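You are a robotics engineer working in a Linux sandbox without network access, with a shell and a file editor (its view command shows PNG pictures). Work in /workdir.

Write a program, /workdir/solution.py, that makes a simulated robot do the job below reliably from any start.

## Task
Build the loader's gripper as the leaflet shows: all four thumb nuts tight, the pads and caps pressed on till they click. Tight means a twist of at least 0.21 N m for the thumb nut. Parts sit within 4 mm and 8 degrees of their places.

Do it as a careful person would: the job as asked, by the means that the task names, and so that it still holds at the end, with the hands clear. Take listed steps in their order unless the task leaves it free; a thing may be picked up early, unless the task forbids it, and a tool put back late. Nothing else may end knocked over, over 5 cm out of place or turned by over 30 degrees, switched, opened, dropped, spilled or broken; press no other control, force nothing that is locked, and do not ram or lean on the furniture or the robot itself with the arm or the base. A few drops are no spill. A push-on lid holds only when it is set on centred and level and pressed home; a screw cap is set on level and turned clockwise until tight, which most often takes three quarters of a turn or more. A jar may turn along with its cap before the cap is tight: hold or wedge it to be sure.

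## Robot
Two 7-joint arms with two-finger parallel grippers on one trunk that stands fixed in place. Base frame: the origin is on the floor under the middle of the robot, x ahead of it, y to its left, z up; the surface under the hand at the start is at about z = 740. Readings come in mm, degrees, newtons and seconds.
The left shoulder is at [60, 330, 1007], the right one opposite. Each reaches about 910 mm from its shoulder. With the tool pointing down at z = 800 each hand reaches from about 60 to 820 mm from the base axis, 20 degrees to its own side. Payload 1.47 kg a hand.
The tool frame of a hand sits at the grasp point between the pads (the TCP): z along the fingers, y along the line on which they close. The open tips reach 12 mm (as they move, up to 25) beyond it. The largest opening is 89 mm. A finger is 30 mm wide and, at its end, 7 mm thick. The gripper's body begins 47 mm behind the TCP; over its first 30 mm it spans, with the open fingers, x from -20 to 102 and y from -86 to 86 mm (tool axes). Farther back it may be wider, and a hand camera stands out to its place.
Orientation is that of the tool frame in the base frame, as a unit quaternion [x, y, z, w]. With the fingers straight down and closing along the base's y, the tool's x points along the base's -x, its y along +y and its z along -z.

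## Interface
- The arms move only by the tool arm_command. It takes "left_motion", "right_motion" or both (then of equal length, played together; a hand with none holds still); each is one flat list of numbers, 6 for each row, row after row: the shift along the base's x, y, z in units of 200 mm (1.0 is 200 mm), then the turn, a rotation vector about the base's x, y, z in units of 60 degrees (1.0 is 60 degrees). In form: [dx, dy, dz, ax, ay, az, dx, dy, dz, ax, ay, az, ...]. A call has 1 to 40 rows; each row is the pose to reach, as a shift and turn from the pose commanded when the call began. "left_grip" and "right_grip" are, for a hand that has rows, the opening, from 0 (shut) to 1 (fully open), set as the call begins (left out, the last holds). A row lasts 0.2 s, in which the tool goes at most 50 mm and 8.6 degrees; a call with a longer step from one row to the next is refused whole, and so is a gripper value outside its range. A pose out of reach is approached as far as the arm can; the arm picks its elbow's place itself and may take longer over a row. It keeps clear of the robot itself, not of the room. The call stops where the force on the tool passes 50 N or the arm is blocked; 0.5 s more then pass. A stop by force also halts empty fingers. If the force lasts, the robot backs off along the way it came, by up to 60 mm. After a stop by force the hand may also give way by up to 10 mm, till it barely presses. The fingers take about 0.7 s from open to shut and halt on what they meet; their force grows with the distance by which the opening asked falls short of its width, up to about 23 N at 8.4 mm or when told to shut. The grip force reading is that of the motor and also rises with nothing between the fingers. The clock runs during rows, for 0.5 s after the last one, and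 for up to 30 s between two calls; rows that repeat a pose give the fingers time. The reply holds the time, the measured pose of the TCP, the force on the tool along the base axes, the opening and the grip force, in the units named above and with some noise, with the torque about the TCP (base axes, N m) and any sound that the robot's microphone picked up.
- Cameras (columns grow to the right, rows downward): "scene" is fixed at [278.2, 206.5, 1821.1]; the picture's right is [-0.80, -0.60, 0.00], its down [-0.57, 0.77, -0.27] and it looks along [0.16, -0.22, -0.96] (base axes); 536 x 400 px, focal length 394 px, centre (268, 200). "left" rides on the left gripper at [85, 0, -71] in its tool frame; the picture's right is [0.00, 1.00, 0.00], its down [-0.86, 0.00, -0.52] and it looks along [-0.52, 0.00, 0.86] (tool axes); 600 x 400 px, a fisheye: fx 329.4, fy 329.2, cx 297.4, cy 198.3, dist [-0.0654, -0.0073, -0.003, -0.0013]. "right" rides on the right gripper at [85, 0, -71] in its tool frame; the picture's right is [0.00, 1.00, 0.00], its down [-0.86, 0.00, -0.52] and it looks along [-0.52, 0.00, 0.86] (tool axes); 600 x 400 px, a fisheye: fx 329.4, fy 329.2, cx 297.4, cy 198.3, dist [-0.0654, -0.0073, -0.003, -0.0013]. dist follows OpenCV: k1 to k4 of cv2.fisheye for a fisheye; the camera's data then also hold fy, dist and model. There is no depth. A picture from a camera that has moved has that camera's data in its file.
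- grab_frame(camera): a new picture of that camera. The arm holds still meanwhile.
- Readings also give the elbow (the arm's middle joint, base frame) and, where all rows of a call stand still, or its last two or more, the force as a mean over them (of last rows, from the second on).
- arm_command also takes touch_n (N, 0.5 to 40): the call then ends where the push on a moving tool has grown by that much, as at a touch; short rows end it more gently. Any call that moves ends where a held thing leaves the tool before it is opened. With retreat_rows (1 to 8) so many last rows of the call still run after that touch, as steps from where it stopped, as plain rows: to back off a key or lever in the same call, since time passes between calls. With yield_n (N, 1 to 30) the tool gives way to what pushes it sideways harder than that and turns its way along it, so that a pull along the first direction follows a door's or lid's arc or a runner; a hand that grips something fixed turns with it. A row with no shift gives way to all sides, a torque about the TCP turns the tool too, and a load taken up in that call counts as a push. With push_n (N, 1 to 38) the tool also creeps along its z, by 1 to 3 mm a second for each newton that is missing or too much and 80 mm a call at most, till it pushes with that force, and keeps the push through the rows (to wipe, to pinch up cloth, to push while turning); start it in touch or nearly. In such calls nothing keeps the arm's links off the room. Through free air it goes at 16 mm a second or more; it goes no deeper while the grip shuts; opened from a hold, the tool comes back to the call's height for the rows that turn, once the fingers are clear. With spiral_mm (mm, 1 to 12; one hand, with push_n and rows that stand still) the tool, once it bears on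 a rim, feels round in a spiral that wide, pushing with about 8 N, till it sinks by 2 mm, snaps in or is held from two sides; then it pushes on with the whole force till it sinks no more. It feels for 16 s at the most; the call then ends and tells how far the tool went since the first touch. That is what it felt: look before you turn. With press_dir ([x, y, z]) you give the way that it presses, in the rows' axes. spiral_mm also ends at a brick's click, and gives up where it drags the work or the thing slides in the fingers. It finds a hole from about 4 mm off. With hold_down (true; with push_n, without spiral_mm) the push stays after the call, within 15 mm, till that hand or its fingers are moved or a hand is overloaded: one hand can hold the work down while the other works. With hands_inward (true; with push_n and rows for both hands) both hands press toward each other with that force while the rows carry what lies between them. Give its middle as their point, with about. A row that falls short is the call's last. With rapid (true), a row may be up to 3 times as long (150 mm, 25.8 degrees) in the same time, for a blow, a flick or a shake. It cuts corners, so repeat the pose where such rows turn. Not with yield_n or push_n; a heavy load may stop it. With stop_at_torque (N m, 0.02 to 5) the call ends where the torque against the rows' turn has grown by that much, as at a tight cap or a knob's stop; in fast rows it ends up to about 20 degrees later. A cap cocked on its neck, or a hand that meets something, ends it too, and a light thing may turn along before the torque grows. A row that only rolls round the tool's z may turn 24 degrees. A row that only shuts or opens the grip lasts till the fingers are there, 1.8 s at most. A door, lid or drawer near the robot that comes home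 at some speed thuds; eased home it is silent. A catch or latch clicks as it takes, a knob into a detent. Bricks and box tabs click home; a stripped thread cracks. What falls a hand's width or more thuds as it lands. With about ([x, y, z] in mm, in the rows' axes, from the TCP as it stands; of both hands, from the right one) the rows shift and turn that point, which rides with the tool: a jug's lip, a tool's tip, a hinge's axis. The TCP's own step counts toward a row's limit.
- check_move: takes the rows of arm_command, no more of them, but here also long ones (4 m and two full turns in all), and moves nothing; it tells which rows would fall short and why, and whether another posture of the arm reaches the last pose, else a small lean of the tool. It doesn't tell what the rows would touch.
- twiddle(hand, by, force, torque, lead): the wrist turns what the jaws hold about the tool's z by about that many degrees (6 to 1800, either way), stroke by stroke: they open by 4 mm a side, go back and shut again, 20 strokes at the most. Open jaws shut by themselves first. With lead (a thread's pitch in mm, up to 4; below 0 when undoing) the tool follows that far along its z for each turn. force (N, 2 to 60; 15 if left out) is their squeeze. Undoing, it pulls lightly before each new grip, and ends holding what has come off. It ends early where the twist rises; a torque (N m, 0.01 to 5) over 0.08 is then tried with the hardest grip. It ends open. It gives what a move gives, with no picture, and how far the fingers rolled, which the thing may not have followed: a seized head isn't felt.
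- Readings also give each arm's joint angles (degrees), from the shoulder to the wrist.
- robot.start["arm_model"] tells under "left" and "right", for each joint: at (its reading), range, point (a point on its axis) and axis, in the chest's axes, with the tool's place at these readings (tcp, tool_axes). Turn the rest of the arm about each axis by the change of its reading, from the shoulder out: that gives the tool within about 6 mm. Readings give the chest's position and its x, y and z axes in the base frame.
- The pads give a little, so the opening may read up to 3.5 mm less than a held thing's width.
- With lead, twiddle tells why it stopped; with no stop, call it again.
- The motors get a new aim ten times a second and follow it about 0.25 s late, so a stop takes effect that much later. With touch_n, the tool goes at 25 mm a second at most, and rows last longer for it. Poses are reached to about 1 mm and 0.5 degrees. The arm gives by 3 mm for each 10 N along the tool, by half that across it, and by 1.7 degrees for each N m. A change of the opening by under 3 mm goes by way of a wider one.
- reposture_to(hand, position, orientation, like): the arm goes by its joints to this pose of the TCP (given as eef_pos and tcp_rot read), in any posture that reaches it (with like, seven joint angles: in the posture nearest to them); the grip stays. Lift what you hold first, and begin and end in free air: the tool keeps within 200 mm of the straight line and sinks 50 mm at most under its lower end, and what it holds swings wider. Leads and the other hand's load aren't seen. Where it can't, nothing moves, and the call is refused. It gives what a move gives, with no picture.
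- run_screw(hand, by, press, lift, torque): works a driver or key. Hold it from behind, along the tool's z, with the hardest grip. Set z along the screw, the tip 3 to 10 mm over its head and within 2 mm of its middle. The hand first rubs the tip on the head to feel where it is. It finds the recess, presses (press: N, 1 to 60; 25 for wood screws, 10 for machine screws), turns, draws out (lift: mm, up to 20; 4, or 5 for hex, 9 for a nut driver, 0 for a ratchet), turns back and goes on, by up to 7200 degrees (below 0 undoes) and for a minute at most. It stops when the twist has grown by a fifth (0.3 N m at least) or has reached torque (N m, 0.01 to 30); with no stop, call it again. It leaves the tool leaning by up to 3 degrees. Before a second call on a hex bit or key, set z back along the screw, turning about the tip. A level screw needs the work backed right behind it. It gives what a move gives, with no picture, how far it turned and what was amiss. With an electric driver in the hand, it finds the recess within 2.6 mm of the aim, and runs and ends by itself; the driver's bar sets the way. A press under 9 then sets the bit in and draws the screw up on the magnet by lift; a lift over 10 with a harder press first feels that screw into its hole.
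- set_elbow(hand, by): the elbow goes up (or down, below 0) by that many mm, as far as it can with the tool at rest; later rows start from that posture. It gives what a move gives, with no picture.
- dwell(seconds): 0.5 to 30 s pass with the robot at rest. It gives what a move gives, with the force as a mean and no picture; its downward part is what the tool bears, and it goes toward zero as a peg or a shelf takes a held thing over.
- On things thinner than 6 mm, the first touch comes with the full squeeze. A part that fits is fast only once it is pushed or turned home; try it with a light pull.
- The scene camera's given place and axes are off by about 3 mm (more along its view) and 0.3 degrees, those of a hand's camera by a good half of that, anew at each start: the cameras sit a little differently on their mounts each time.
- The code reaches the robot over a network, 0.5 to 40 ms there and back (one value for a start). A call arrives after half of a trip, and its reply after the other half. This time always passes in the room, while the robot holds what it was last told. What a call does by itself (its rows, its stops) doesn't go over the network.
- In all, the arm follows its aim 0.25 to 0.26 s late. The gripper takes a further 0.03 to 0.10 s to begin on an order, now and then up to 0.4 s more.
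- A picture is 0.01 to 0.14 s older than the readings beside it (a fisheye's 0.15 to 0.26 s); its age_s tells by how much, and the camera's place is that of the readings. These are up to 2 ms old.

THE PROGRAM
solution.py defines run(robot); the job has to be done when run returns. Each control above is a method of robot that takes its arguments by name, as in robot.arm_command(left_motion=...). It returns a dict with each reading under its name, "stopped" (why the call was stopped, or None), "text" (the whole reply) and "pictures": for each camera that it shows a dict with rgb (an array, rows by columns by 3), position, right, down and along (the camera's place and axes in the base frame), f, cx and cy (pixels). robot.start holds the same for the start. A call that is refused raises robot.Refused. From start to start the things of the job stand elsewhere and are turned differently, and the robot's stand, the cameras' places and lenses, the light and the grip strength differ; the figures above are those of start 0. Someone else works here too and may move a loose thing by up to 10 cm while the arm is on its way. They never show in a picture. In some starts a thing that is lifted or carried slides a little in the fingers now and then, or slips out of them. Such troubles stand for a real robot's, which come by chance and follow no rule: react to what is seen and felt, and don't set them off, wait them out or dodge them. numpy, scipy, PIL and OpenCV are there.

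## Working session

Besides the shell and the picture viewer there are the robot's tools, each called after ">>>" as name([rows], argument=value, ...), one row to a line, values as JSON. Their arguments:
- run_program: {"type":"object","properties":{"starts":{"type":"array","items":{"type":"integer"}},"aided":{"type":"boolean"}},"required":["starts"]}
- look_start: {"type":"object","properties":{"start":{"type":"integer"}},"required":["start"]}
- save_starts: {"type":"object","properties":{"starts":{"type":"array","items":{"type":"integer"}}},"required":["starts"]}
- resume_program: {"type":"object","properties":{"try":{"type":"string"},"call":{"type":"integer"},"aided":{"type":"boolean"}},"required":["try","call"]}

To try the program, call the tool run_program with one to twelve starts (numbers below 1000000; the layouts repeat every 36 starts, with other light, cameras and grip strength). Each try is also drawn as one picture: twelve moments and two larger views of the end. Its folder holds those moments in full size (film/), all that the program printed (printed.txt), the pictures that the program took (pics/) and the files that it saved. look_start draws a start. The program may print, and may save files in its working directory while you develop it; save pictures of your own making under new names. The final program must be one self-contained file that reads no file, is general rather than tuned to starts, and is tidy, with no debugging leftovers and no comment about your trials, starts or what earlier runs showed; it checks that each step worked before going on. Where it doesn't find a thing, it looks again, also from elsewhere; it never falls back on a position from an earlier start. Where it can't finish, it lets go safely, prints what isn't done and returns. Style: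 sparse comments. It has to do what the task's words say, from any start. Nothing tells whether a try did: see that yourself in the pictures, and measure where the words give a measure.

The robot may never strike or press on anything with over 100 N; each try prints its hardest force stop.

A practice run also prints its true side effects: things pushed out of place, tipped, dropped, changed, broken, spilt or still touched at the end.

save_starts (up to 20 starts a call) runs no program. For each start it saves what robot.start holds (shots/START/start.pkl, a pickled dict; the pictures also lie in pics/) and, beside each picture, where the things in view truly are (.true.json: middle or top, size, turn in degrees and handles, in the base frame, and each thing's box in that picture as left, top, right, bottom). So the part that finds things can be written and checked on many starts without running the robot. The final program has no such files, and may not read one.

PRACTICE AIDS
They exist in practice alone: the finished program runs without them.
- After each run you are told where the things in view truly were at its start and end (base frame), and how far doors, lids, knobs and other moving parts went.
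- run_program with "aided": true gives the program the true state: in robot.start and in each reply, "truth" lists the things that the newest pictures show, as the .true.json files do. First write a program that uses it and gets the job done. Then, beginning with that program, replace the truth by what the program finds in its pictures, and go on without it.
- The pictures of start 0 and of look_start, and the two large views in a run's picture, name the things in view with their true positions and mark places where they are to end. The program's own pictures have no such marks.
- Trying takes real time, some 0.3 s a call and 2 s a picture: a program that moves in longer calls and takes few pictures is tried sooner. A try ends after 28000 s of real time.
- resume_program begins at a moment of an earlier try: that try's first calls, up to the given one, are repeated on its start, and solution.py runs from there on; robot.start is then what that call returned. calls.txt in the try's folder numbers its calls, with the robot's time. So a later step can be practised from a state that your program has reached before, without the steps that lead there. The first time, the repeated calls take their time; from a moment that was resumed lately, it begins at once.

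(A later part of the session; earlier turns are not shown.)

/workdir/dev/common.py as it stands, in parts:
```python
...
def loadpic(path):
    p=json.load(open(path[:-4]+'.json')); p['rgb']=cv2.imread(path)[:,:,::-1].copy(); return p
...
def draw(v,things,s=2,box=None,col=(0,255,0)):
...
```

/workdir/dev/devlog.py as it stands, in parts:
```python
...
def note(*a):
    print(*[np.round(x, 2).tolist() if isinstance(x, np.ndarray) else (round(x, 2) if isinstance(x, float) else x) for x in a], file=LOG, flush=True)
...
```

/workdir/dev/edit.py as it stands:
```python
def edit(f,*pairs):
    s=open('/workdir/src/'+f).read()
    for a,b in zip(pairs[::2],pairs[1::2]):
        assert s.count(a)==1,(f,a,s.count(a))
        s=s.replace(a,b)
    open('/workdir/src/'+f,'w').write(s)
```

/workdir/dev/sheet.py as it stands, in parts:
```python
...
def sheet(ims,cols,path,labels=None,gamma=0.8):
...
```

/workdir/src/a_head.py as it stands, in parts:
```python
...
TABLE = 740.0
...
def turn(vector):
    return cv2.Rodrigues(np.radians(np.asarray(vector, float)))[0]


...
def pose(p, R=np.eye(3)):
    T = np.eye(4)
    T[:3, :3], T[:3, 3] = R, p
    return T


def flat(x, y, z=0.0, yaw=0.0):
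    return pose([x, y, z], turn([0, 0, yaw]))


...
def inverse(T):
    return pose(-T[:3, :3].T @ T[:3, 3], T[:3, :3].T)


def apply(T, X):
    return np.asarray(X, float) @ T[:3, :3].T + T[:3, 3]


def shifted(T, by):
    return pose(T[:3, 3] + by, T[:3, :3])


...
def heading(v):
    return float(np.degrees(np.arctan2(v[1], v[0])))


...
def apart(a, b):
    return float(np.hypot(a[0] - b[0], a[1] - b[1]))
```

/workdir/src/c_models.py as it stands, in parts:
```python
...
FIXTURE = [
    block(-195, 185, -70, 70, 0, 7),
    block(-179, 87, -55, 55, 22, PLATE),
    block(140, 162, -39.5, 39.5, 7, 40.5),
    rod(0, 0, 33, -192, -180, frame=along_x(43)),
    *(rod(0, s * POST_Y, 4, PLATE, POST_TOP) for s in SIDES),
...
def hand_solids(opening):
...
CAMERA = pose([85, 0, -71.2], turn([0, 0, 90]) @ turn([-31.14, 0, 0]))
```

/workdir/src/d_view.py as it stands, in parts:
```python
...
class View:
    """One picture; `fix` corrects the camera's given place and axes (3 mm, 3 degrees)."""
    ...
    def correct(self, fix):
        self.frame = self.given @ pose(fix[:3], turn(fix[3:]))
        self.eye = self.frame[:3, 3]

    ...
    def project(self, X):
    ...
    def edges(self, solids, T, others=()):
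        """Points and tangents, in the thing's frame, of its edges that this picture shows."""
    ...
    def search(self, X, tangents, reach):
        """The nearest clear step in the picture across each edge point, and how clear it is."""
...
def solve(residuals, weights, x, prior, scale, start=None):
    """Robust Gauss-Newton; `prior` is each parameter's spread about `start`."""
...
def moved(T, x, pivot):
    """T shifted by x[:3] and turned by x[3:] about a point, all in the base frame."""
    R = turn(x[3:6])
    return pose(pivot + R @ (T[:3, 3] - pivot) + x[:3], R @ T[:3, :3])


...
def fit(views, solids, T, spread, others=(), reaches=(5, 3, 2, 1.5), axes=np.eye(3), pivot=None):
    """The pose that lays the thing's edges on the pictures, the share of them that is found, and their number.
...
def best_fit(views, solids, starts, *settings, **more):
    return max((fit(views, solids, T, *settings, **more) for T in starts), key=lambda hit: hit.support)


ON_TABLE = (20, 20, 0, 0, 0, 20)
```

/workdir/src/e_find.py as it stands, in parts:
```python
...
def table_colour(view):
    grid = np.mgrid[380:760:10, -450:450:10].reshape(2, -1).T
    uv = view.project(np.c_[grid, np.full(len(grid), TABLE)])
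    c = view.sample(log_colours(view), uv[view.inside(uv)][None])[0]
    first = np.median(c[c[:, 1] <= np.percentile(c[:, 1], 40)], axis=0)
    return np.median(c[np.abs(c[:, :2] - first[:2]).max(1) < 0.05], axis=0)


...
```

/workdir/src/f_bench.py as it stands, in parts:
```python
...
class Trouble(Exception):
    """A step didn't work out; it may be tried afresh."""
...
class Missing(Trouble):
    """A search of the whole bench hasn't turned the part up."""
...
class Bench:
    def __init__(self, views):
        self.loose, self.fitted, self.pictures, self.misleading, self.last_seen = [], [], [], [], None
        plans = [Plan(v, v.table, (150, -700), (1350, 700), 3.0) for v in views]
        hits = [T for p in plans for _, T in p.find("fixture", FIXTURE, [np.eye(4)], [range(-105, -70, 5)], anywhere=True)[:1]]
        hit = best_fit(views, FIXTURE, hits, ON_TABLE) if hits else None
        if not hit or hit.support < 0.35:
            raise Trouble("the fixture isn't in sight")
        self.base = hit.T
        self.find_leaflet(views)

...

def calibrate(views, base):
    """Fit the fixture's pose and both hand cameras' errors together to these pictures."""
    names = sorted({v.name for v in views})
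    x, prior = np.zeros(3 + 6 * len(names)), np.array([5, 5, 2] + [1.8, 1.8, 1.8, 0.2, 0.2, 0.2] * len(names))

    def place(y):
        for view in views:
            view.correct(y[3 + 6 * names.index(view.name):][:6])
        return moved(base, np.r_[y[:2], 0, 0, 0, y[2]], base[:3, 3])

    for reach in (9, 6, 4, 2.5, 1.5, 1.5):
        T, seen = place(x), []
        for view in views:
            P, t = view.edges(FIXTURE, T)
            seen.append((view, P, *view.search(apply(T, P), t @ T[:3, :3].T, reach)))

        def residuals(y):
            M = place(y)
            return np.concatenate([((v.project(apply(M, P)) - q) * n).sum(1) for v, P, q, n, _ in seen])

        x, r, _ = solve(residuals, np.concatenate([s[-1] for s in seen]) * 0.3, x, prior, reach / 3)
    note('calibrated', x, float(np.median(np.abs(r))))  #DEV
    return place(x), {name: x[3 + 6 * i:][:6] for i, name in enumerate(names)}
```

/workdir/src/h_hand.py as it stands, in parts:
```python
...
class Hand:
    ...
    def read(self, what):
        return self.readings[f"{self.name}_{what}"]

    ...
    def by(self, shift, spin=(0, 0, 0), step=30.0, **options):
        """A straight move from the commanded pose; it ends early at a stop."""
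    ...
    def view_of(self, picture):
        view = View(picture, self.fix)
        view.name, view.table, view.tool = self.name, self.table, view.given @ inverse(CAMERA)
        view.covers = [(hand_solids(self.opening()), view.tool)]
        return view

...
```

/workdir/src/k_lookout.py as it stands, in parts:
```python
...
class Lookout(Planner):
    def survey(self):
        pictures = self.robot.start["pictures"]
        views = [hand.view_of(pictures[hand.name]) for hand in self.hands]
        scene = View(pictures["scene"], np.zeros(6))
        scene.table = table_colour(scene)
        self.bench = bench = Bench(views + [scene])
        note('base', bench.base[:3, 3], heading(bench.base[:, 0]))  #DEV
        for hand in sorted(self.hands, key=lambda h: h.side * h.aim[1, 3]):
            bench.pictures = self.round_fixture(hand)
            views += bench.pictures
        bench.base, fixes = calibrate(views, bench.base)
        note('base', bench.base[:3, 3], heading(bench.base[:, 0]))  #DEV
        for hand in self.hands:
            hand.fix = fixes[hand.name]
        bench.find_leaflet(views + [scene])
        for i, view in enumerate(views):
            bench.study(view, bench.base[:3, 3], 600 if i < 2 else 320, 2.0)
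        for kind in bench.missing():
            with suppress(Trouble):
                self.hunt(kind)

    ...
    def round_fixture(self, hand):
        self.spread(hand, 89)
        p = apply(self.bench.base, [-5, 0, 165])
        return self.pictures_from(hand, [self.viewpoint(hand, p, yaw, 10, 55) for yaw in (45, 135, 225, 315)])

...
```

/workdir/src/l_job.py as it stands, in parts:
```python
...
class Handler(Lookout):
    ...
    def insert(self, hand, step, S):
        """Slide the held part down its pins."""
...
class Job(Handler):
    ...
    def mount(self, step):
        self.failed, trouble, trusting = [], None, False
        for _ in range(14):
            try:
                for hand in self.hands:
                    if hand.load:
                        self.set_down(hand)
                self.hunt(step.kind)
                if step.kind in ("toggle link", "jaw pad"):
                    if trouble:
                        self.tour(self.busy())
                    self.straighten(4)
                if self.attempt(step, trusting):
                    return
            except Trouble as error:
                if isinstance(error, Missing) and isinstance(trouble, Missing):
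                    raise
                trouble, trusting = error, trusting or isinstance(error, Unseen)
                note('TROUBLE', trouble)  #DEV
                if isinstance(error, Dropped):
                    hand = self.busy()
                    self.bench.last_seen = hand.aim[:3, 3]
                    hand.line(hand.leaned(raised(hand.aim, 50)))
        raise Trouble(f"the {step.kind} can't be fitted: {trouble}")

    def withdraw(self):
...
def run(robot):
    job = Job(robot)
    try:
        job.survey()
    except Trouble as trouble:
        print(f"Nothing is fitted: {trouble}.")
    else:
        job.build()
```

```bash
cd /workdir; cat dev/sheet.py; cat runs/023_start2930/pics/000_left.json | head -50; head -30 runs/023_start2930/log.txt | cut -c1-150
```

```text
import numpy as np, cv2
def sheet(ims,cols,path,labels=None,gamma=0.8):
    ims=[np.ascontiguousarray((255*(i/255.)**gamma).astype(np.uint8)) for i in ims]
    H=max(i.shape[0] for i in ims);W=max(i.shape[1] for i in ims)
    ims=[cv2.copyMakeBorder(i,0,H-i.shape[0],0,W-i.shape[1],0) for i in ims]
    if labels:
        for i,l in zip(ims,labels): cv2.putText(i,str(l),(4,14),0,0.5,(255,255,0),1,cv2.LINE_AA)
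    while len(ims)%cols: ims.append(ims[0]*0)
    cv2.imwrite(path,np.vstack([np.hstack(ims[r:r+cols]) for r in range(0,len(ims),cols)])[:,:,::-1])
{"position": [363.1, 113.2, 1121.0], "right": [-0.001, 1.0, -0.0017], "down": [0.8562, 0.0017, 0.5166], "along": [0.5166, -0.0009, -0.8562], "f": 329.4, "cx": 297.4, "cy": 198.3, "fy": 329.2, "dist": [-0.0654, -0.0073, -0.003, -0.0013], "model": "fisheye", "age_s": 0.212}base [684.84, -23.21, 740.0] -89.79
  #1 t=9.2 r repo {} -> [299.9, -330.2, 1059.8] F [0.2, -0.7, -0.6] M [0.03, -0.01, -0.02] w 88.6 j3/7 [0.3, 0.0]  
  #2 t=11.5 l repo {} -> [645.3, -56.9, 904.9] F [-0.3, 0.0, 0.0] M [0.01, 0.01, -0.02] w 88.5 j3/7 [1.4, -105.6]  
  #3 look left [645.08, -57.33, 905.42]
  #4 t=14.7 l repo {} -> [723.4, -57.5, 905.2] F [-0.8, -0.3, 0.0] M [0.0, -0.01, -0.02] w 88.5 j3/7 [1.2, -16.0]  
  #5 look left [723.14, -57.31, 905.2]
  #6 t=17.9 l repo {} -> [724.0, 21.2, 905.4] F [0.5, -0.4, 0.4] M [0.01, -0.03, -0.01] w 88.5 j3/7 [-5.8, 73.4]  
  #7 look left [724.06, 20.99, 906.07]
  #8 t=21.1 l repo {} -> [646.3, 20.9, 904.4] F [-0.9, -1.5, 0.5] M [0.06, 0.03, 0.03] w 88.5 j3/7 [-5.1, 162.9]  
  #9 look left [645.36, 20.59, 905.36]
  #10 t=26.3 l repo {} -> [299.9, 330.4, 1060.1] F [-1.4, 0.2, -0.8] M [0.0, 0.01, 0.0] w 88.5 j3/7 [0.0, 0.0]  
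  #11 t=29.5 r repo {} -> [646.4, 21.2, 905.0] F [-0.1, -0.2, 0.0] M [0.0, 0.01, -0.02] w 88.6 j3/7 [-0.3, -108.9]  
  #12 look right [645.9, 20.49, 904.95]
  #13 t=32.7 r repo {} -> [723.8, 20.7, 904.3] F [0.3, -0.7, -0.5] M [-0.02, 0.02, 0.01] w 88.6 j3/7 [-2.8, -19.7]  
  #14 look right [724.03, 20.09, 904.89]
  #15 t=36.0 r repo {} -> [724.1, -57.3, 905.5] F [0.4, 0.3, 0.3] M [-0.03, -0.03, 0.0] w 88.6 j3/7 [-1.4, 71.8]  
  #16 look right [724.12, -58.33, 905.09]
  #17 t=39.1 r repo {} -> [645.5, -57.1, 904.9] F [-0.1, -0.3, 0.8] M [-0.02, 0.0, 0.03] w 88.6 j3/7 [-1.4, 161.2]  
  #18 look right [645.6, -58.04, 904.7]
calibrated [-3.31, -2.73, 0.26, -3.69, 0.87, -0.42, -0.1, 0.74, -0.28, -0.76, -1.25, 0.99, -0.3, 0.11, 0.54] 0.92
base [681.53, -25.94, 740.0] -89.53
new cover plate [808.71, -31.25, 740.0] -176.68 0.66 0.98 0
new jaw pad [773.54, -289.44, 740.0] 0.0 0.83 0.96 0
new port cap [558.0, 393.88, 740.0] 0.0 0.74 0.85 0
new port cap [574.31, -95.71, 740.0] 0.0 0.71 0.95 0
new toggle link [515.0, -345.99, 740.0] 70.52 0.9 0.88 0
new toggle link [623.41, -434.54, 740.0] 3.06 0.87 0.89 0
new flanged bush [803.66, 214.51, 740.0] 0.0 0.9 0.7 0
new flanged bush [471.13, 31.63, 740.0] 0.0 0.89 0.8 0
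new finger lever [708.1, 222.48, 740.0] 175.05 0.96 0.88 0
```

```bash
cd /workdir/dev; cat > caltest.py <<'EOF'
from common import *
import re
def survey_views(d):
    pics = sorted(glob.glob(d + '/pics/*.png'))
    def mk(p):
        v = View(loadpic(p), np.zeros(6)); v.name = p[:-4].split('_')[-1]
        if v.name != 'scene': v.covers = [(hand_solids(88.5), v.given @ inverse(CAMERA))]
        return v
    first = [mk(p) for p in pics[:3]]
    tables = {v.name: table_colour(v) for v in first}
    views = first[:2] + [mk(p) for p in pics[3:11]]
    for v in views + first[2:]: v.table = tables[v.name]
    return views, first[2]
def true_base(d):
    b = [l for l in open(d + '/log.txt') if l.startswith('base')][-1]
    x, y = map(float, re.findall(r'-?\d+\.\d+', b)[:2])
    return flat(round((x - 25) / 50) * 50 + 25, round((y - 25) / 50) * 50 + 25, TABLE, -90)
if __name__ == '__main__':
    d = '/workdir/runs/023_start2930'
    views, scene = survey_views(d)
    b = Bench(views[:2] + [scene]); print(b.base[:3, 3])
    T = true_base(d)
    for v in views[:2] + [scene]:
        for S in (T, b.base):
            h = fit([v], FIXTURE, S, ON_TABLE); print(v.name, h.T[:2, 3], h.support, h.count)
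    ims = [draw(v, [(FIXTURE, b.base)], 2, 20) for v in views[:2] + [scene]]
    sheet(ims, 2, '/workdir/v/cal.png')
EOF
python3 caltest.py
```

```text
[684.83347828 -23.20934835 740.        ]
left [678.32027134 -28.64641103] 0.6748248934745789 900
left [683.35721978 -22.58285734] 0.40582460165023804 890
right [672.14002791 -27.2578633 ] 0.7810293436050415 904
right [678.91815167 -26.56328889] 0.4772818088531494 902
scene [685.13320298 -23.26577285] 0.8486561179161072 1158
scene [685.16865314 -23.27331847] 0.8551281094551086 1158
```

View /workdir/v/cal.png

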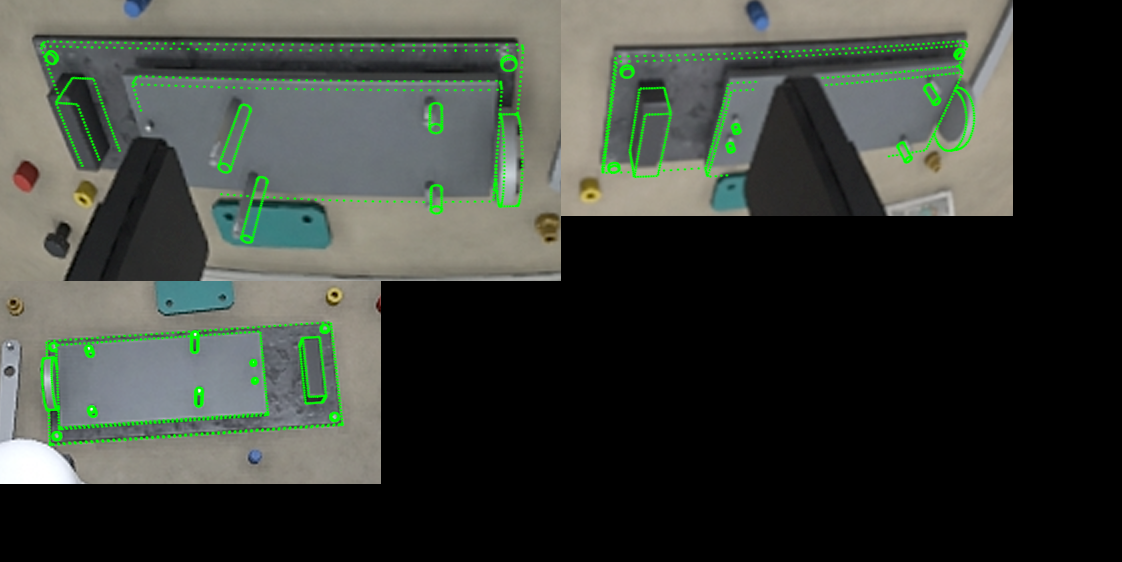

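```bash
cd /workdir/dev; python3 - <<'EOF'
from edit import edit
edit('f_bench.py',
'''    """Fit the fixture's pose and both hand cameras' errors together to these pictures."""
    names = sorted({v.name for v in views})
''', '''    """Fit the fixture's pose and both hand cameras' errors together to these pictures; also the share of edges found."""
    guesses = [shifted(base, [x, y, 0]) for x, y in product(range(-16, 17, 8), repeat=2)]
    base, names = best_fit(views, FIXTURE, guesses, ON_TABLE, (), (9, 6, 4, 2.5)).T, sorted({v.name for v in views})
''',
'''    for reach in (9, 6, 4, 2.5, 1.5, 1.5):
        T, seen = place(x), []''', '''    for reach in (9, 6, 6, 4, 4, 2.5, 1.5, 1.5):
        T, seen = place(x), []''',
'''    return place(x), {name: x[3 + 6 * i:][:6] for i, name in enumerate(names)}
''', '''    base = place(x)
    support = min(fit([v for v in views if v.name == name], FIXTURE, base, ON_TABLE, (), (1.5,)).support for name in names)
    return base, {name: x[3 + 6 * i:][:6] for i, name in enumerate(names)}, support
''')
EOF
cat > caltest2.py <<'EOF'
from caltest import *
import time
part = int(sys.argv[1]); rng = np.random.default_rng(part)
for d in sorted(glob.glob('/workdir/runs/02[013]_*'))[part::2]:
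    views, scene = survey_views(d); T = true_base(d); out = []
    given = [v.given for v in views]
    for k in range(3):
        extra = {n: (k == 2) * rng.normal(0, 1, 6) * [2.5, 2.5, 2.5, .25, .25, .25] for n in ('left', 'right')}
        for v, g in zip(views, given):
            v.given = g @ pose(extra[v.name][:3], turn(extra[v.name][3:])); v.correct(np.zeros(6))
        S = Bench(views[:2] + [scene]).base if k == 0 else moved(T, np.r_[rng.uniform(-18, 18, 2), 0, 0, 0, rng.uniform(-1.5, 1.5)], T[:3, 3])
        t = time.process_time(); B, fixes, sup = calibrate(views, S)
        out.append(f'{apart(S[:3,3],T[:3,3]):4.1f}->{apart(B[:3,3],T[:3,3]):.1f} {heading(B[:,0])+90:+.2f} s{sup:.2f}')
    print(d.split('/')[-1].ljust(14), ' | '.join(out), round(time.process_time() - t), flush=True)
EOF
export OMP_NUM_THREADS=1 OPENBLAS_NUM_THREADS=1; (timeout 570 python3 caltest2.py 0 > /tmp/c0.txt 2>&1 &  timeout 570 python3 caltest2.py 1 > /tmp/c1.txt 2>&1; wait); cat /tmp/c0.txt /tmp/c1.txt
```

```text
020_start0      0.5->0.1 +0.01 s0.74 |  5.9->0.1 +0.01 s0.74 |  5.7->0.1 -0.01 s0.73 46
020_start12     1.4->0.7 +0.01 s0.66 | 19.2->0.7 +0.01 s0.65 | 10.7->0.7 +0.03 s0.65 45
020_start15     2.5->0.2 +0.03 s0.72 | 17.5->0.2 +0.04 s0.72 | 16.8->0.2 -0.02 s0.73 44
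020_start17     2.1->0.6 +0.04 s0.70 |  9.8->0.6 +0.04 s0.69 | 13.7->0.6 +0.05 s0.70 47
020_start11     3.2->0.5 -0.13 s0.74 | 18.5->0.5 -0.13 s0.74 | 13.7->0.6 -0.11 s0.74 44
020_start13     1.7->0.5 +0.00 s0.69 | 12.1->0.5 +0.00 s0.69 | 14.2->0.5 -0.02 s0.69 44
020_start16     1.0->0.7 -0.20 s0.65 | 12.7->0.7 -0.20 s0.65 |  5.1->0.7 -0.15 s0.65 45
020_start18     1.1->0.4 -0.05 s0.73 |  8.2->0.4 -0.05 s0.73 | 20.6->0.4 -0.01 s0.73 48
```

```bash
cd /workdir/dev; python3 - <<'EOF'
from edit import edit
edit('f_bench.py',
'''    base, names = best_fit(views, FIXTURE, guesses, ON_TABLE, (), (9, 6, 4, 2.5)).T, sorted({v.name for v in views})
''', '''    base, names = best_fit(views[::2], FIXTURE, guesses, ON_TABLE, (), (9, 5, 3)).T, sorted({v.name for v in views})
''')
EOF
cat > /tmp/bad.py <<'EOF'
import sys; sys.path.insert(0, '/workdir/dev')
from caltest import *
d = '/workdir/runs/023_start2930'
views, scene = survey_views(d)
fx = dict(left=np.array([-3.69, 0.87, -0.42, -0.1, 0.74, -0.28]), right=np.array([-0.76, -1.25, 0.99, -0.3, 0.11, 0.54]))
for v in views: v.correct(fx[v.name])
B = flat(681.53, -25.94, 740, -89.53)
print([fit([v for v in views if v.name == n], FIXTURE, B, ON_TABLE, (), (1.5,)).support for n in fx])
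for v in views: v.correct(np.zeros(6))
print(calibrate(views, Bench(views[:2] + [scene]).base))
EOF
export OMP_NUM_THREADS=1 OPENBLAS_NUM_THREADS=1; python3 /tmp/bad.py; (python3 caltest2.py 0 > /tmp/c0.txt 2>&1 &  python3 caltest2.py 1 > /tmp/c1.txt 2>&1; wait); cat /tmp/c0.txt /tmp/c1.txt
```

```text
[0.369273841381073, 0.3314659893512726]
(array([[ 1.01443548e-03,  9.99999485e-01,  0.00000000e+00,
         6.74744000e+02],
       [-9.99999485e-01,  1.01443548e-03,  0.00000000e+00,
        -2.57827328e+01],
       [ 0.00000000e+00,  0.00000000e+00,  1.00000000e+00,
         7.40000000e+02],
       [ 0.00000000e+00,  0.00000000e+00,  0.00000000e+00,
         1.00000000e+00]]), {'left': array([ 0.77699236, -3.01229511,  3.33053087,  0.0091218 ,  0.07980929,
       -0.15025929]), 'right': array([-0.61401486, -0.07023369,  1.11300943, -0.06129522,  0.17254584,
        0.20687706])}, 0.7123297452926636)
Still running in the background as job /tmp/bash_jobs.1000/7f967c26ccc8 (pid 8513).
```

```bash
sleep 200; cat /tmp/c0.txt /tmp/c1.txt
```

```text
020_start0      0.5->0.1 +0.01 s0.74 |  5.9->0.1 +0.01 s0.74 |  5.7->0.1 -0.01 s0.73 19
020_start12     1.4->0.7 +0.01 s0.65 | 19.2->0.7 +0.01 s0.65 | 10.7->0.7 +0.02 s0.65 20
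020_start15     2.5->0.2 +0.04 s0.72 | 17.5->0.2 +0.03 s0.72 | 16.8->0.2 -0.02 s0.72 18
020_start17     2.1->0.6 +0.04 s0.70 |  9.8->0.6 +0.04 s0.70 | 13.7->0.6 +0.05 s0.70 19
020_start19     2.4->0.3 +0.07 s0.73 | 18.0->0.3 +0.07 s0.73 | 17.7->0.3 +0.07 s0.73 20
020_start7      2.0->0.2 +0.09 s0.74 | 21.0->0.2 +0.09 s0.74 |  2.8->9.8 +0.34 s0.29 19
021_start20     2.7->0.4 -0.05 s0.70 | 17.5->0.3 -0.05 s0.70 | 20.7->0.3 +0.02 s0.70 20
021_start22     2.3->0.2 -0.03 s0.68 | 13.2->0.2 -0.03 s0.68 | 19.2->0.2 -0.08 s0.68 20
021_start24     1.6->0.9 -0.01 s0.70 | 22.2->0.9 -0.01 s0.70 | 17.6->0.9 +0.05 s0.70 18
021_start26     3.0->0.7 +0.01 s0.67 | 18.3->0.7 +0.01 s0.67 |  6.3->0.7 +0.04 s0.67 20
021_start28     3.1->0.5 +0.01 s0.69 |  3.6->0.5 +0.01 s0.69 | 15.3->0.5 -0.00 s0.69 19
021_start30     2.2->0.6 -0.08 s0.72 | 12.6->0.6 -0.08 s0.72 | 10.6->1.3 -0.12 s0.55 19
023_start1119   3.9->0.4 -0.11 s0.69 |  3.4->0.4 -0.11 s0.69 | 10.3->0.4 -0.06 s0.69 19
023_start1842   2.4->0.1 +0.01 s0.67 | 13.7->0.1 +0.01 s0.67 | 10.2->0.1 -0.01 s0.67 20
023_start2566   0.2->0.5 -0.10 s0.70 | 17.7->0.5 -0.10 s0.70 | 11.0->4.6 -0.08 s0.35 20
023_start3295   2.3->0.1 -0.01 s0.70 | 23.4->0.1 -0.01 s0.70 | 19.1->0.1 -0.07 s0.70 20
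023_start397    2.0->0.3 -0.02 s0.69 | 18.2->0.3 -0.02 s0.69 | 10.5->9.9 -0.01 s0.23 20
023_start4365   1.9->0.6 +0.06 s0.73 | 10.5->0.6 +0.06 s0.74 | 10.0->0.6 +0.00 s0.73 19
020_start11     3.2->0.5 -0.13 s0.74 | 18.5->0.5 -0.13 s0.74 | 13.7->0.6 -0.11 s0.74 19
020_start13     1.7->0.5 +0.00 s0.69 | 12.1->0.5 +0.00 s0.69 | 14.2->0.5 -0.02 s0.69 21
020_start16     1.0->0.7 -0.20 s0.65 | 12.7->0.7 -0.20 s0.65 |  5.1->0.7 -0.15 s0.65 17
020_start18     1.1->0.4 -0.05 s0.73 |  8.2->0.4 -0.05 s0.73 | 20.6->0.4 -0.01 s0.73 19
020_start4      3.2->0.1 +0.05 s0.65 |  4.7->0.1 +0.05 s0.66 | 16.7->0.1 +0.08 s0.66 20
020_start9      3.2->0.4 +0.04 s0.71 | 23.3->0.4 +0.04 s0.71 | 14.1->0.2 +0.03 s0.68 19
021_start21     2.1->0.3 -0.11 s0.73 | 15.4->0.3 -0.11 s0.72 | 10.7->0.3 -0.05 s0.73 19
021_start23     3.5->0.6 +0.01 s0.67 | 16.6->0.6 +0.01 s0.67 | 16.6->0.6 -0.00 s0.67 20
021_start25     2.0->0.4 -0.00 s0.73 | 12.4->0.4 -0.00 s0.73 | 19.6->0.4 +0.05 s0.73 19
021_start27     2.0->0.4 +0.01 s0.71 |  6.4->0.4 +0.01 s0.70 | 10.2->0.4 +0.15 s0.70 20
021_start29     3.7->0.4 -0.03 s0.74 | 19.2->0.4 -0.03 s0.74 | 18.4->0.4 +0.00 s0.73 19
021_start31     1.7->0.3 +0.11 s0.76 | 10.8->0.3 +0.11 s0.76 | 15.7->0.2 +0.16 s0.76 19
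023_start1481   1.4->0.5 +0.09 s0.73 | 23.2->0.5 +0.09 s0.73 | 17.3->0.5 +0.10 s0.73 19
023_start2204   3.0->0.8 -0.03 s0.71 |  5.0->0.8 -0.03 s0.71 |  9.0->0.8 -0.07 s0.72 19
023_start2930  10.0->0.8 +0.06 s0.71 | 20.7->0.8 +0.06 s0.71 | 14.5->0.8 +0.02 s0.71 19
023_start3660   1.3->0.1 +0.09 s0.73 | 15.3->0.1 +0.09 s0.73 | 18.4->0.1 +0.06 s0.73 19
023_start4019   2.1->0.3 -0.05 s0.71 | 21.1->0.3 -0.05 s0.71 | 14.7->0.4 +0.02 s0.69 20
023_start758    2.5->0.6 +0.04 s0.65 | 15.4->0.6 +0.04 s0.65 | 21.0->0.6 -0.04 s0.65 20
```

```bash
cd /workdir/dev; python3 - <<'EOF'
from edit import edit
s = open('../src/f_bench.py').read()
a = s.index('def calibrate(views, base):')
s = s[:a] + '''def calibrate(views, base):
    """Fit the fixture's pose and both hand cameras' errors together; also gives the share of its edges that is found."""
    guesses = [shifted(base, [x, y, 0]) for x, y in product(range(-16, 17, 8), repeat=2)]
    base, names = best_fit(views[::2], FIXTURE, guesses, ON_TABLE, (), (9, 5, 3)).T, sorted({v.name for v in views})
    prior = np.array([5, 5, 2] + [1.8, 1.8, 1.8, 0.2, 0.2, 0.2] * len(names))

    def place(x):
        for view in views:
            view.correct(x[3 + 6 * names.index(view.name):][:6])
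        return moved(base, np.r_[x[:2], 0, 0, 0, x[2]], base[:3, 3])

    def settle(x):
        for reach in (14, 9, 6, 6, 4, 4, 2.5, 1.5, 1.5):
            T, seen = place(x), []
            for view in views:
                P, t = view.edges(FIXTURE, T)
                if len(P) > 3:
                    seen.append((view, P, *view.search(apply(T, P), t @ T[:3, :3].T, reach)))

            def residuals(y):
                M = place(y)
                return np.concatenate([((v.project(apply(M, P)) - q) * n).sum(1) for v, P, q, n, _ in seen])

            x, _, _ = solve(residuals, np.concatenate([s[-1] for s in seen]) * 0.3, x, prior, reach / 3)
        T = place(x)
        return min(fit([v for v in views if v.name == name], FIXTURE, T, ON_TABLE, (), (1.5,)).support for name in names), x

    random, (support, x) = np.random.default_rng(0), settle(0 * prior)
    for _ in range(25):
        if support < 0.62:
            note('recalibrate', support)  #DEV
            support, x = max((support, x), settle(random.normal(0, prior * [0.6, 0.6, 0.1, *[1.5] * (len(prior) - 3)])), key=lambda hit: hit[0])
    note('calibrated', x, support)  #DEV
    return place(x), {name: x[3 + 6 * i:][:6] for i, name in enumerate(names)}, support
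'''
s = s.replace('''            support, x = max((support, x), settle(random.normal(0, prior * [0.6, 0.6, 0.1, *[1.5] * (len(prior) - 3)])), key=lambda hit: hit[0])
''', '''            support, x = max((support, x), settle(random.normal(0, scatter)), key=lambda hit: hit[0])
''').replace('''    prior = np.array([5, 5, 2] + [1.8, 1.8, 1.8, 0.2, 0.2, 0.2] * len(names))

''', '''    prior = np.array([5, 5, 2] + [1.8, 1.8, 1.8, 0.2, 0.2, 0.2] * len(names))
    scatter = [4, 4, 0.2] + [3, 3, 3, 0, 0, 0] * len(names)

''')
open('../src/f_bench.py', 'w').write(s)
edit('f_bench.py', '''raise Trouble("the fixture isn't in sight")''', '''raise Missing("the fixture isn't in sight")''')
s = open('../src/k_lookout.py').read()
a, b = s.index('    def survey(self):'), s.index('        for hand in self.hands:\n            hand.fix')
s = s[:a] + '''    def overview(self):
        """Find the fixture from afar; gives the pictures of both hands and of the scene."""
        pictures = self.robot.start["pictures"]
        for _ in range(4):
            scene = View(pictures["scene"], np.zeros(6))
            scene.table = table_colour(scene)
            views = [hand.view_of(pictures[hand.name]) for hand in self.hands] + [scene]
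            with suppress(Missing):
                self.bench = Bench(views)
                return views
            for hand in self.hands:
                hand.by([-20, 50 * hand.side, 10])
            time.sleep(0.5)
            pictures = {name: self.robot.grab_frame(camera=name)["pictures"][name] for name in pictures}
        raise Missing("the fixture isn't in sight")

    def survey(self):
        *views, scene = self.overview()
        bench = self.bench
        note('base', bench.base[:3, 3], heading(bench.base[:, 0]))  #DEV
        for _ in range(3):
            del views[2:]
            for hand in sorted(self.hands, key=lambda h: h.side * h.aim[1, 3]):
                bench.pictures = self.round_fixture(hand)
                views += bench.pictures
            bench.base, fixes, support = calibrate(views, bench.base)
            if support > 0.48:
                break
        else:
            raise Trouble("the fixture can't be made out from close by")
        note('base', bench.base[:3, 3], heading(bench.base[:, 0]))  #DEV
''' + s[b:]
open('../src/k_lookout.py', 'w').write(s)
edit('l_job.py', '''        print(f"Nothing is fitted: {trouble}.")
''', '''        print(f"Nothing is fitted: {trouble}.")
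        if job.bench:
            job.withdraw()
''')
EOF
sed -i 's/for k in range(3):/for k in (0, 2, 2):/' caltest2.py; sed -n '/def overview/,/def busy/p' ../src/k_lookout.py
export OMP_NUM_THREADS=1 OPENBLAS_NUM_THREADS=1; (python3 caltest2.py 0 > /tmp/c0.txt 2>&1 &  python3 caltest2.py 1 > /tmp/c1.txt 2>&1; wait); cat /tmp/c0.txt /tmp/c1.txt
```

```text
    def overview(self):
        """Find the fixture from afar; gives the pictures of both hands and of the scene."""
        pictures = self.robot.start["pictures"]
        for _ in range(4):
            scene = View(pictures["scene"], np.zeros(6))
            scene.table = table_colour(scene)
            views = [hand.view_of(pictures[hand.name]) for hand in self.hands] + [scene]
            with suppress(Missing):
                self.bench = Bench(views)
                return views
            for hand in self.hands:
                hand.by([-20, 50 * hand.side, 10])
            time.sleep(0.5)
            pictures = {name: self.robot.grab_frame(camera=name)["pictures"][name] for name in pictures}
        raise Missing("the fixture isn't in sight")

    def survey(self):
        *views, scene = self.overview()
        bench = self.bench
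        note('base', bench.base[:3, 3], heading(bench.base[:, 0]))  #DEV
        for _ in range(3):
            del views[2:]
            for hand in sorted(self.hands, key=lambda h: h.side * h.aim[1, 3]):
                bench.pictures = self.round_fixture(hand)
                views += bench.pictures
            bench.base, fixes, support = calibrate(views, bench.base)
            if support > 0.48:
                break
        else:
            raise Trouble("the fixture can't be made out from close by")
        note('base', bench.base[:3, 3], heading(bench.base[:, 0]))  #DEV
        for hand in self.hands:
            hand.fix = fixes[hand.name]
        bench.find_leaflet(views + [scene])
        for i, view in enumerate(views):
            bench.study(view, bench.base[:3, 3], 600 if i < 2 else 320, 2.0)
        for kind in bench.missing():
            with suppress(Trouble):
                self.hunt(kind)

    def busy(self):
Still running in the background as job /tmp/bash_jobs.1000/50d4c6867f0f (pid 8850).
```

>>> save_starts(starts=[5000,5001,5002,5003,5004,5005,5006,5007,5008,5009,5010,5011,5012,5013,5014,5015,5016,5017,5018,5019])

```text
shots/5000: start.pkl, pics/000_scene.true.json, pics/000_right.true.json, pics/000_left.true.json
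shots/5001: start.pkl, pics/000_scene.true.json, pics/000_right.true.json, pics/000_left.true.json
shots/5002: start.pkl, pics/000_scene.true.json, pics/000_right.true.json, pics/000_left.true.json
shots/5003: start.pkl, pics/000_scene.true.json, pics/000_right.true.json, pics/000_left.true.json
shots/5004: start.pkl, pics/000_scene.true.json, pics/000_right.true.json, pics/000_left.true.json
shots/5005: start.pkl, pics/000_scene.true.json, pics/000_right.true.json, pics/000_left.true.json
shots/5006: start.pkl, pics/000_scene.true.json, pics/000_right.true.json, pics/000_left.true.json
shots/5007: start.pkl, pics/000_scene.true.json, pics/000_right.true.json, pics/000_left.true.json
shots/5008: start.pkl, pics/000_scene.true.json, pics/000_right.true.json, pics/000_left.true.json
shots/5009: start.pkl, pics/000_scene.true.json, pics/000_right.true.json, pics/000_left.true.json
shots/5010: start.pkl, pics/000_scene.true.json, pics/000_right.true.json, pics/000_left.true.json
shots/5011: start.pkl, pics/000_scene.true.json, pics/000_right.true.json, pics/000_left.true.json
shots/5012: start.pkl, pics/000_scene.true.json, pics/000_right.true.json, pics/000_left.true.json
shots/5013: start.pkl, pics/000_scene.true.json, pics/000_right.true.json, pics/000_left.true.json
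shots/5014: start.pkl, pics/000_scene.true.json, pics/000_right.true.json, pics/000_left.true.json
shots/5015: start.pkl, pics/000_scene.true.json, pics/000_right.true.json, pics/000_left.true.json
shots/5016: start.pkl, pics/000_scene.true.json, pics/000_right.true.json, pics/000_left.true.json
shots/5017: start.pkl, pics/000_scene.true.json, pics/000_right.true.json, pics/000_left.true.json
shots/5018: start.pkl, pics/000_scene.true.json, pics/000_right.true.json, pics/000_left.true.json
shots/5019: start.pkl, pics/000_scene.true.json, pics/000_right.true.json, pics/000_left.true.json
```

```bash
cat /tmp/bash_jobs.1000/50d4c6867f0f/rc 2>/dev/null; pgrep -af caltest; cat /tmp/c0.txt /tmp/c1.txt; ls /workdir/shots | tr '\n' ' '
```

```text
0
020_start0      0.5->0.1 +0.01 s0.74 |  5.9->0.1 -0.03 s0.74 |  5.7->0.1 -0.01 s0.73 20
020_start12     1.4->0.7 +0.01 s0.65 | 19.2->0.7 +0.09 s0.65 | 10.7->0.7 +0.03 s0.65 20
020_start15     2.5->0.2 +0.04 s0.72 | 17.5->0.2 -0.04 s0.72 | 16.8->0.2 -0.02 s0.73 20
020_start17     2.1->0.6 +0.04 s0.69 |  9.8->0.6 +0.04 s0.69 | 13.7->0.6 +0.05 s0.70 20
020_start19     2.4->0.3 +0.07 s0.73 | 18.0->0.3 +0.09 s0.73 | 17.7->0.3 +0.07 s0.73 20
020_start7      2.0->0.2 +0.09 s0.74 | 21.0->0.2 +0.12 s0.73 |  2.8->0.2 +0.09 s0.74 61
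021_start20     2.7->0.3 -0.05 s0.70 | 17.5->0.4 -0.04 s0.70 | 20.7->0.3 +0.02 s0.70 20
021_start22     2.3->0.2 -0.03 s0.68 | 13.2->0.2 -0.01 s0.68 | 19.2->0.2 -0.08 s0.67 20
021_start24     1.6->0.9 -0.01 s0.70 | 22.2->0.9 -0.02 s0.70 | 17.6->0.9 +0.05 s0.70 20
021_start26     3.0->0.7 +0.01 s0.67 | 18.3->0.7 -0.05 s0.67 |  6.3->0.7 +0.04 s0.67 20
021_start28     3.1->0.5 +0.01 s0.68 |  3.6->0.5 -0.13 s0.68 | 15.3->0.5 -0.00 s0.69 20
021_start30     2.2->0.6 -0.08 s0.72 | 12.6->0.6 -0.09 s0.72 | 10.6->0.6 -0.11 s0.71 21
023_start1119   3.9->0.4 -0.11 s0.69 |  3.4->0.4 -0.05 s0.69 | 10.3->0.4 -0.06 s0.69 20
023_start1842   2.4->0.1 +0.01 s0.67 | 13.7->0.1 -0.06 s0.67 | 10.2->0.1 -0.01 s0.67 19
023_start2566   0.2->0.5 -0.10 s0.70 | 17.7->0.5 -0.09 s0.71 | 11.0->0.5 -0.14 s0.70 20
023_start3295   2.3->0.1 -0.01 s0.70 | 23.4->0.1 -0.03 s0.70 | 19.1->0.1 -0.07 s0.70 20
023_start397    2.0->0.3 -0.02 s0.69 | 18.2->0.3 -0.02 s0.70 | 10.5->0.4 -0.06 s0.69 33
023_start4365   1.9->0.6 +0.06 s0.73 | 10.5->0.6 +0.12 s0.74 | 10.0->0.6 +0.00 s0.73 19
020_start11     3.2->0.5 -0.13 s0.74 | 18.5->0.5 -0.12 s0.74 | 13.7->0.6 -0.11 s0.74 19
020_start13     1.7->0.5 +0.00 s0.69 | 12.1->0.5 +0.02 s0.68 | 14.2->0.5 -0.02 s0.69 20
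020_start16     1.0->0.7 -0.20 s0.65 | 12.7->0.8 -0.21 s0.65 |  5.1->0.7 -0.15 s0.65 20
020_start18     1.1->0.4 -0.05 s0.73 |  8.2->0.4 +0.01 s0.73 | 20.6->0.4 -0.01 s0.73 20
020_start4      3.2->0.1 +0.05 s0.65 |  4.7->0.1 +0.16 s0.66 | 16.7->0.1 +0.08 s0.66 20
020_start9      3.2->0.4 +0.04 s0.71 | 23.3->0.4 +0.13 s0.71 | 14.1->0.4 +0.06 s0.70 19
021_start21     2.1->0.3 -0.11 s0.72 | 15.4->0.3 -0.10 s0.72 | 10.7->0.3 -0.05 s0.72 19
021_start23     3.5->0.6 +0.01 s0.67 | 16.6->0.6 -0.04 s0.66 | 16.6->0.6 -0.00 s0.67 20
021_start25     2.0->0.4 -0.00 s0.73 | 12.4->0.5 +0.00 s0.73 | 19.6->0.4 +0.05 s0.73 19
021_start27     2.0->0.4 +0.01 s0.71 |  6.4->0.4 +0.09 s0.71 | 10.2->0.4 +0.14 s0.70 20
021_start29     3.7->0.4 -0.03 s0.74 | 19.2->0.4 -0.08 s0.75 | 18.4->0.4 +0.00 s0.73 20
021_start31     1.7->0.3 +0.11 s0.76 | 10.8->0.2 +0.15 s0.76 | 15.7->0.2 +0.16 s0.76 20
023_start1481   1.4->0.5 +0.09 s0.73 | 23.2->0.5 -0.01 s0.73 | 17.3->0.5 +0.10 s0.73 20
023_start2204   3.0->0.8 -0.03 s0.71 |  5.0->0.8 -0.00 s0.71 |  9.0->0.8 -0.07 s0.72 20
023_start2930  10.0->0.8 +0.06 s0.71 | 20.7->0.8 +0.06 s0.72 | 14.5->0.8 +0.02 s0.71 19
023_start3660   1.3->0.1 +0.09 s0.73 | 15.3->0.1 +0.11 s0.73 | 18.4->0.1 +0.06 s0.73 19
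023_start4019   2.1->0.3 -0.05 s0.71 | 21.1->0.3 +0.00 s0.71 | 14.7->0.4 +0.02 s0.69 20
023_start758    2.5->0.6 +0.04 s0.65 | 15.4->0.6 +0.10 s0.65 | 21.0->0.6 -0.04 s0.65 20
0 1 10 11 12 13 14 15 16 17 18 19 2 3 4 5 5000 5001 5002 5003 5004 5005 5006 5007 5008 5009 5010 5011 5012 5013 5014 5015 5016 5017 5018 5019 6 7 8 9 
```

>>> save_starts(starts=[6020,6021,6022,6023,6024,6025,6026,6027,6028,6029,6030,6031,6032,6033,6034,6035,6036,6037,6038,6039])

```text
shots/6020: start.pkl, pics/000_scene.true.json, pics/000_right.true.json, pics/000_left.true.json
shots/6021: start.pkl, pics/000_scene.true.json, pics/000_right.true.json, pics/000_left.true.json
shots/6022: start.pkl, pics/000_scene.true.json, pics/000_right.true.json, pics/000_left.true.json
shots/6023: start.pkl, pics/000_scene.true.json, pics/000_right.true.json, pics/000_left.true.json
shots/6024: start.pkl, pics/000_scene.true.json, pics/000_right.true.json, pics/000_left.true.json
shots/6025: start.pkl, pics/000_scene.true.json, pics/000_right.true.json, pics/000_left.true.json
shots/6026: start.pkl, pics/000_scene.true.json, pics/000_right.true.json, pics/000_left.true.json
shots/6027: start.pkl, pics/000_scene.true.json, pics/000_right.true.json, pics/000_left.true.json
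shots/6028: start.pkl, pics/000_scene.true.json, pics/000_right.true.json, pics/000_left.true.json
shots/6029: start.pkl, pics/000_scene.true.json, pics/000_right.true.json, pics/000_left.true.json
shots/6030: start.pkl, pics/000_scene.true.json, pics/000_right.true.json, pics/000_left.true.json
shots/6031: start.pkl, pics/000_scene.true.json, pics/000_right.true.json, pics/000_left.true.json
shots/6032: start.pkl, pics/000_scene.true.json, pics/000_right.true.json, pics/000_left.true.json
shots/6033: start.pkl, pics/000_scene.true.json, pics/000_right.true.json, pics/000_left.true.json
shots/6034: start.pkl, pics/000_scene.true.json, pics/000_right.true.json, pics/000_left.true.json
shots/6035: start.pkl, pics/000_scene.true.json, pics/000_right.true.json, pics/000_left.true.json
shots/6036: start.pkl, pics/000_scene.true.json, pics/000_right.true.json, pics/000_left.true.json
shots/6037: start.pkl, pics/000_scene.true.json, pics/000_right.true.json, pics/000_left.true.json
shots/6038: start.pkl, pics/000_scene.true.json, pics/000_right.true.json, pics/000_left.true.json
shots/6039: start.pkl, pics/000_scene.true.json, pics/000_right.true.json, pics/000_left.true.json
```

>>> save_starts(starts=[7040,7041,7042,7043,7044,7045,7046,7047,7048,7049,7050,7051,7052,7053,7054,7055,7056,7057,7058,7059])

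```text
shots/7040: start.pkl, pics/000_scene.true.json, pics/000_right.true.json, pics/000_left.true.json
shots/7041: start.pkl, pics/000_scene.true.json, pics/000_right.true.json, pics/000_left.true.json
shots/7042: start.pkl, pics/000_scene.true.json, pics/000_right.true.json, pics/000_left.true.json
shots/7043: start.pkl, pics/000_scene.true.json, pics/000_right.true.json, pics/000_left.true.json
shots/7044: start.pkl, pics/000_scene.true.json, pics/000_right.true.json, pics/000_left.true.json
shots/7045: start.pkl, pics/000_scene.true.json, pics/000_right.true.json, pics/000_left.true.json
shots/7046: start.pkl, pics/000_scene.true.json, pics/000_right.true.json, pics/000_left.true.json
shots/7047: start.pkl, pics/000_scene.true.json, pics/000_right.true.json, pics/000_left.true.json
shots/7048: start.pkl, pics/000_scene.true.json, pics/000_right.true.json, pics/000_left.true.json
shots/7049: start.pkl, pics/000_scene.true.json, pics/000_right.true.json, pics/000_left.true.json
shots/7050: start.pkl, pics/000_scene.true.json, pics/000_right.true.json, pics/000_left.true.json
shots/7051: start.pkl, pics/000_scene.true.json, pics/000_right.true.json, pics/000_left.true.json
shots/7052: start.pkl, pics/000_scene.true.json, pics/000_right.true.json, pics/000_left.true.json
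shots/7053: start.pkl, pics/000_scene.true.json, pics/000_right.true.json, pics/000_left.true.json
shots/7054: start.pkl, pics/000_scene.true.json, pics/000_right.true.json, pics/000_left.true.json
shots/7055: start.pkl, pics/000_scene.true.json, pics/000_right.true.json, pics/000_left.true.json
shots/7056: start.pkl, pics/000_scene.true.json, pics/000_right.true.json, pics/000_left.true.json
shots/7057: start.pkl, pics/000_scene.true.json, pics/000_right.true.json, pics/000_left.true.json
shots/7058: start.pkl, pics/000_scene.true.json, pics/000_right.true.json, pics/000_left.true.json
shots/7059: start.pkl, pics/000_scene.true.json, pics/000_right.true.json, pics/000_left.true.json
```

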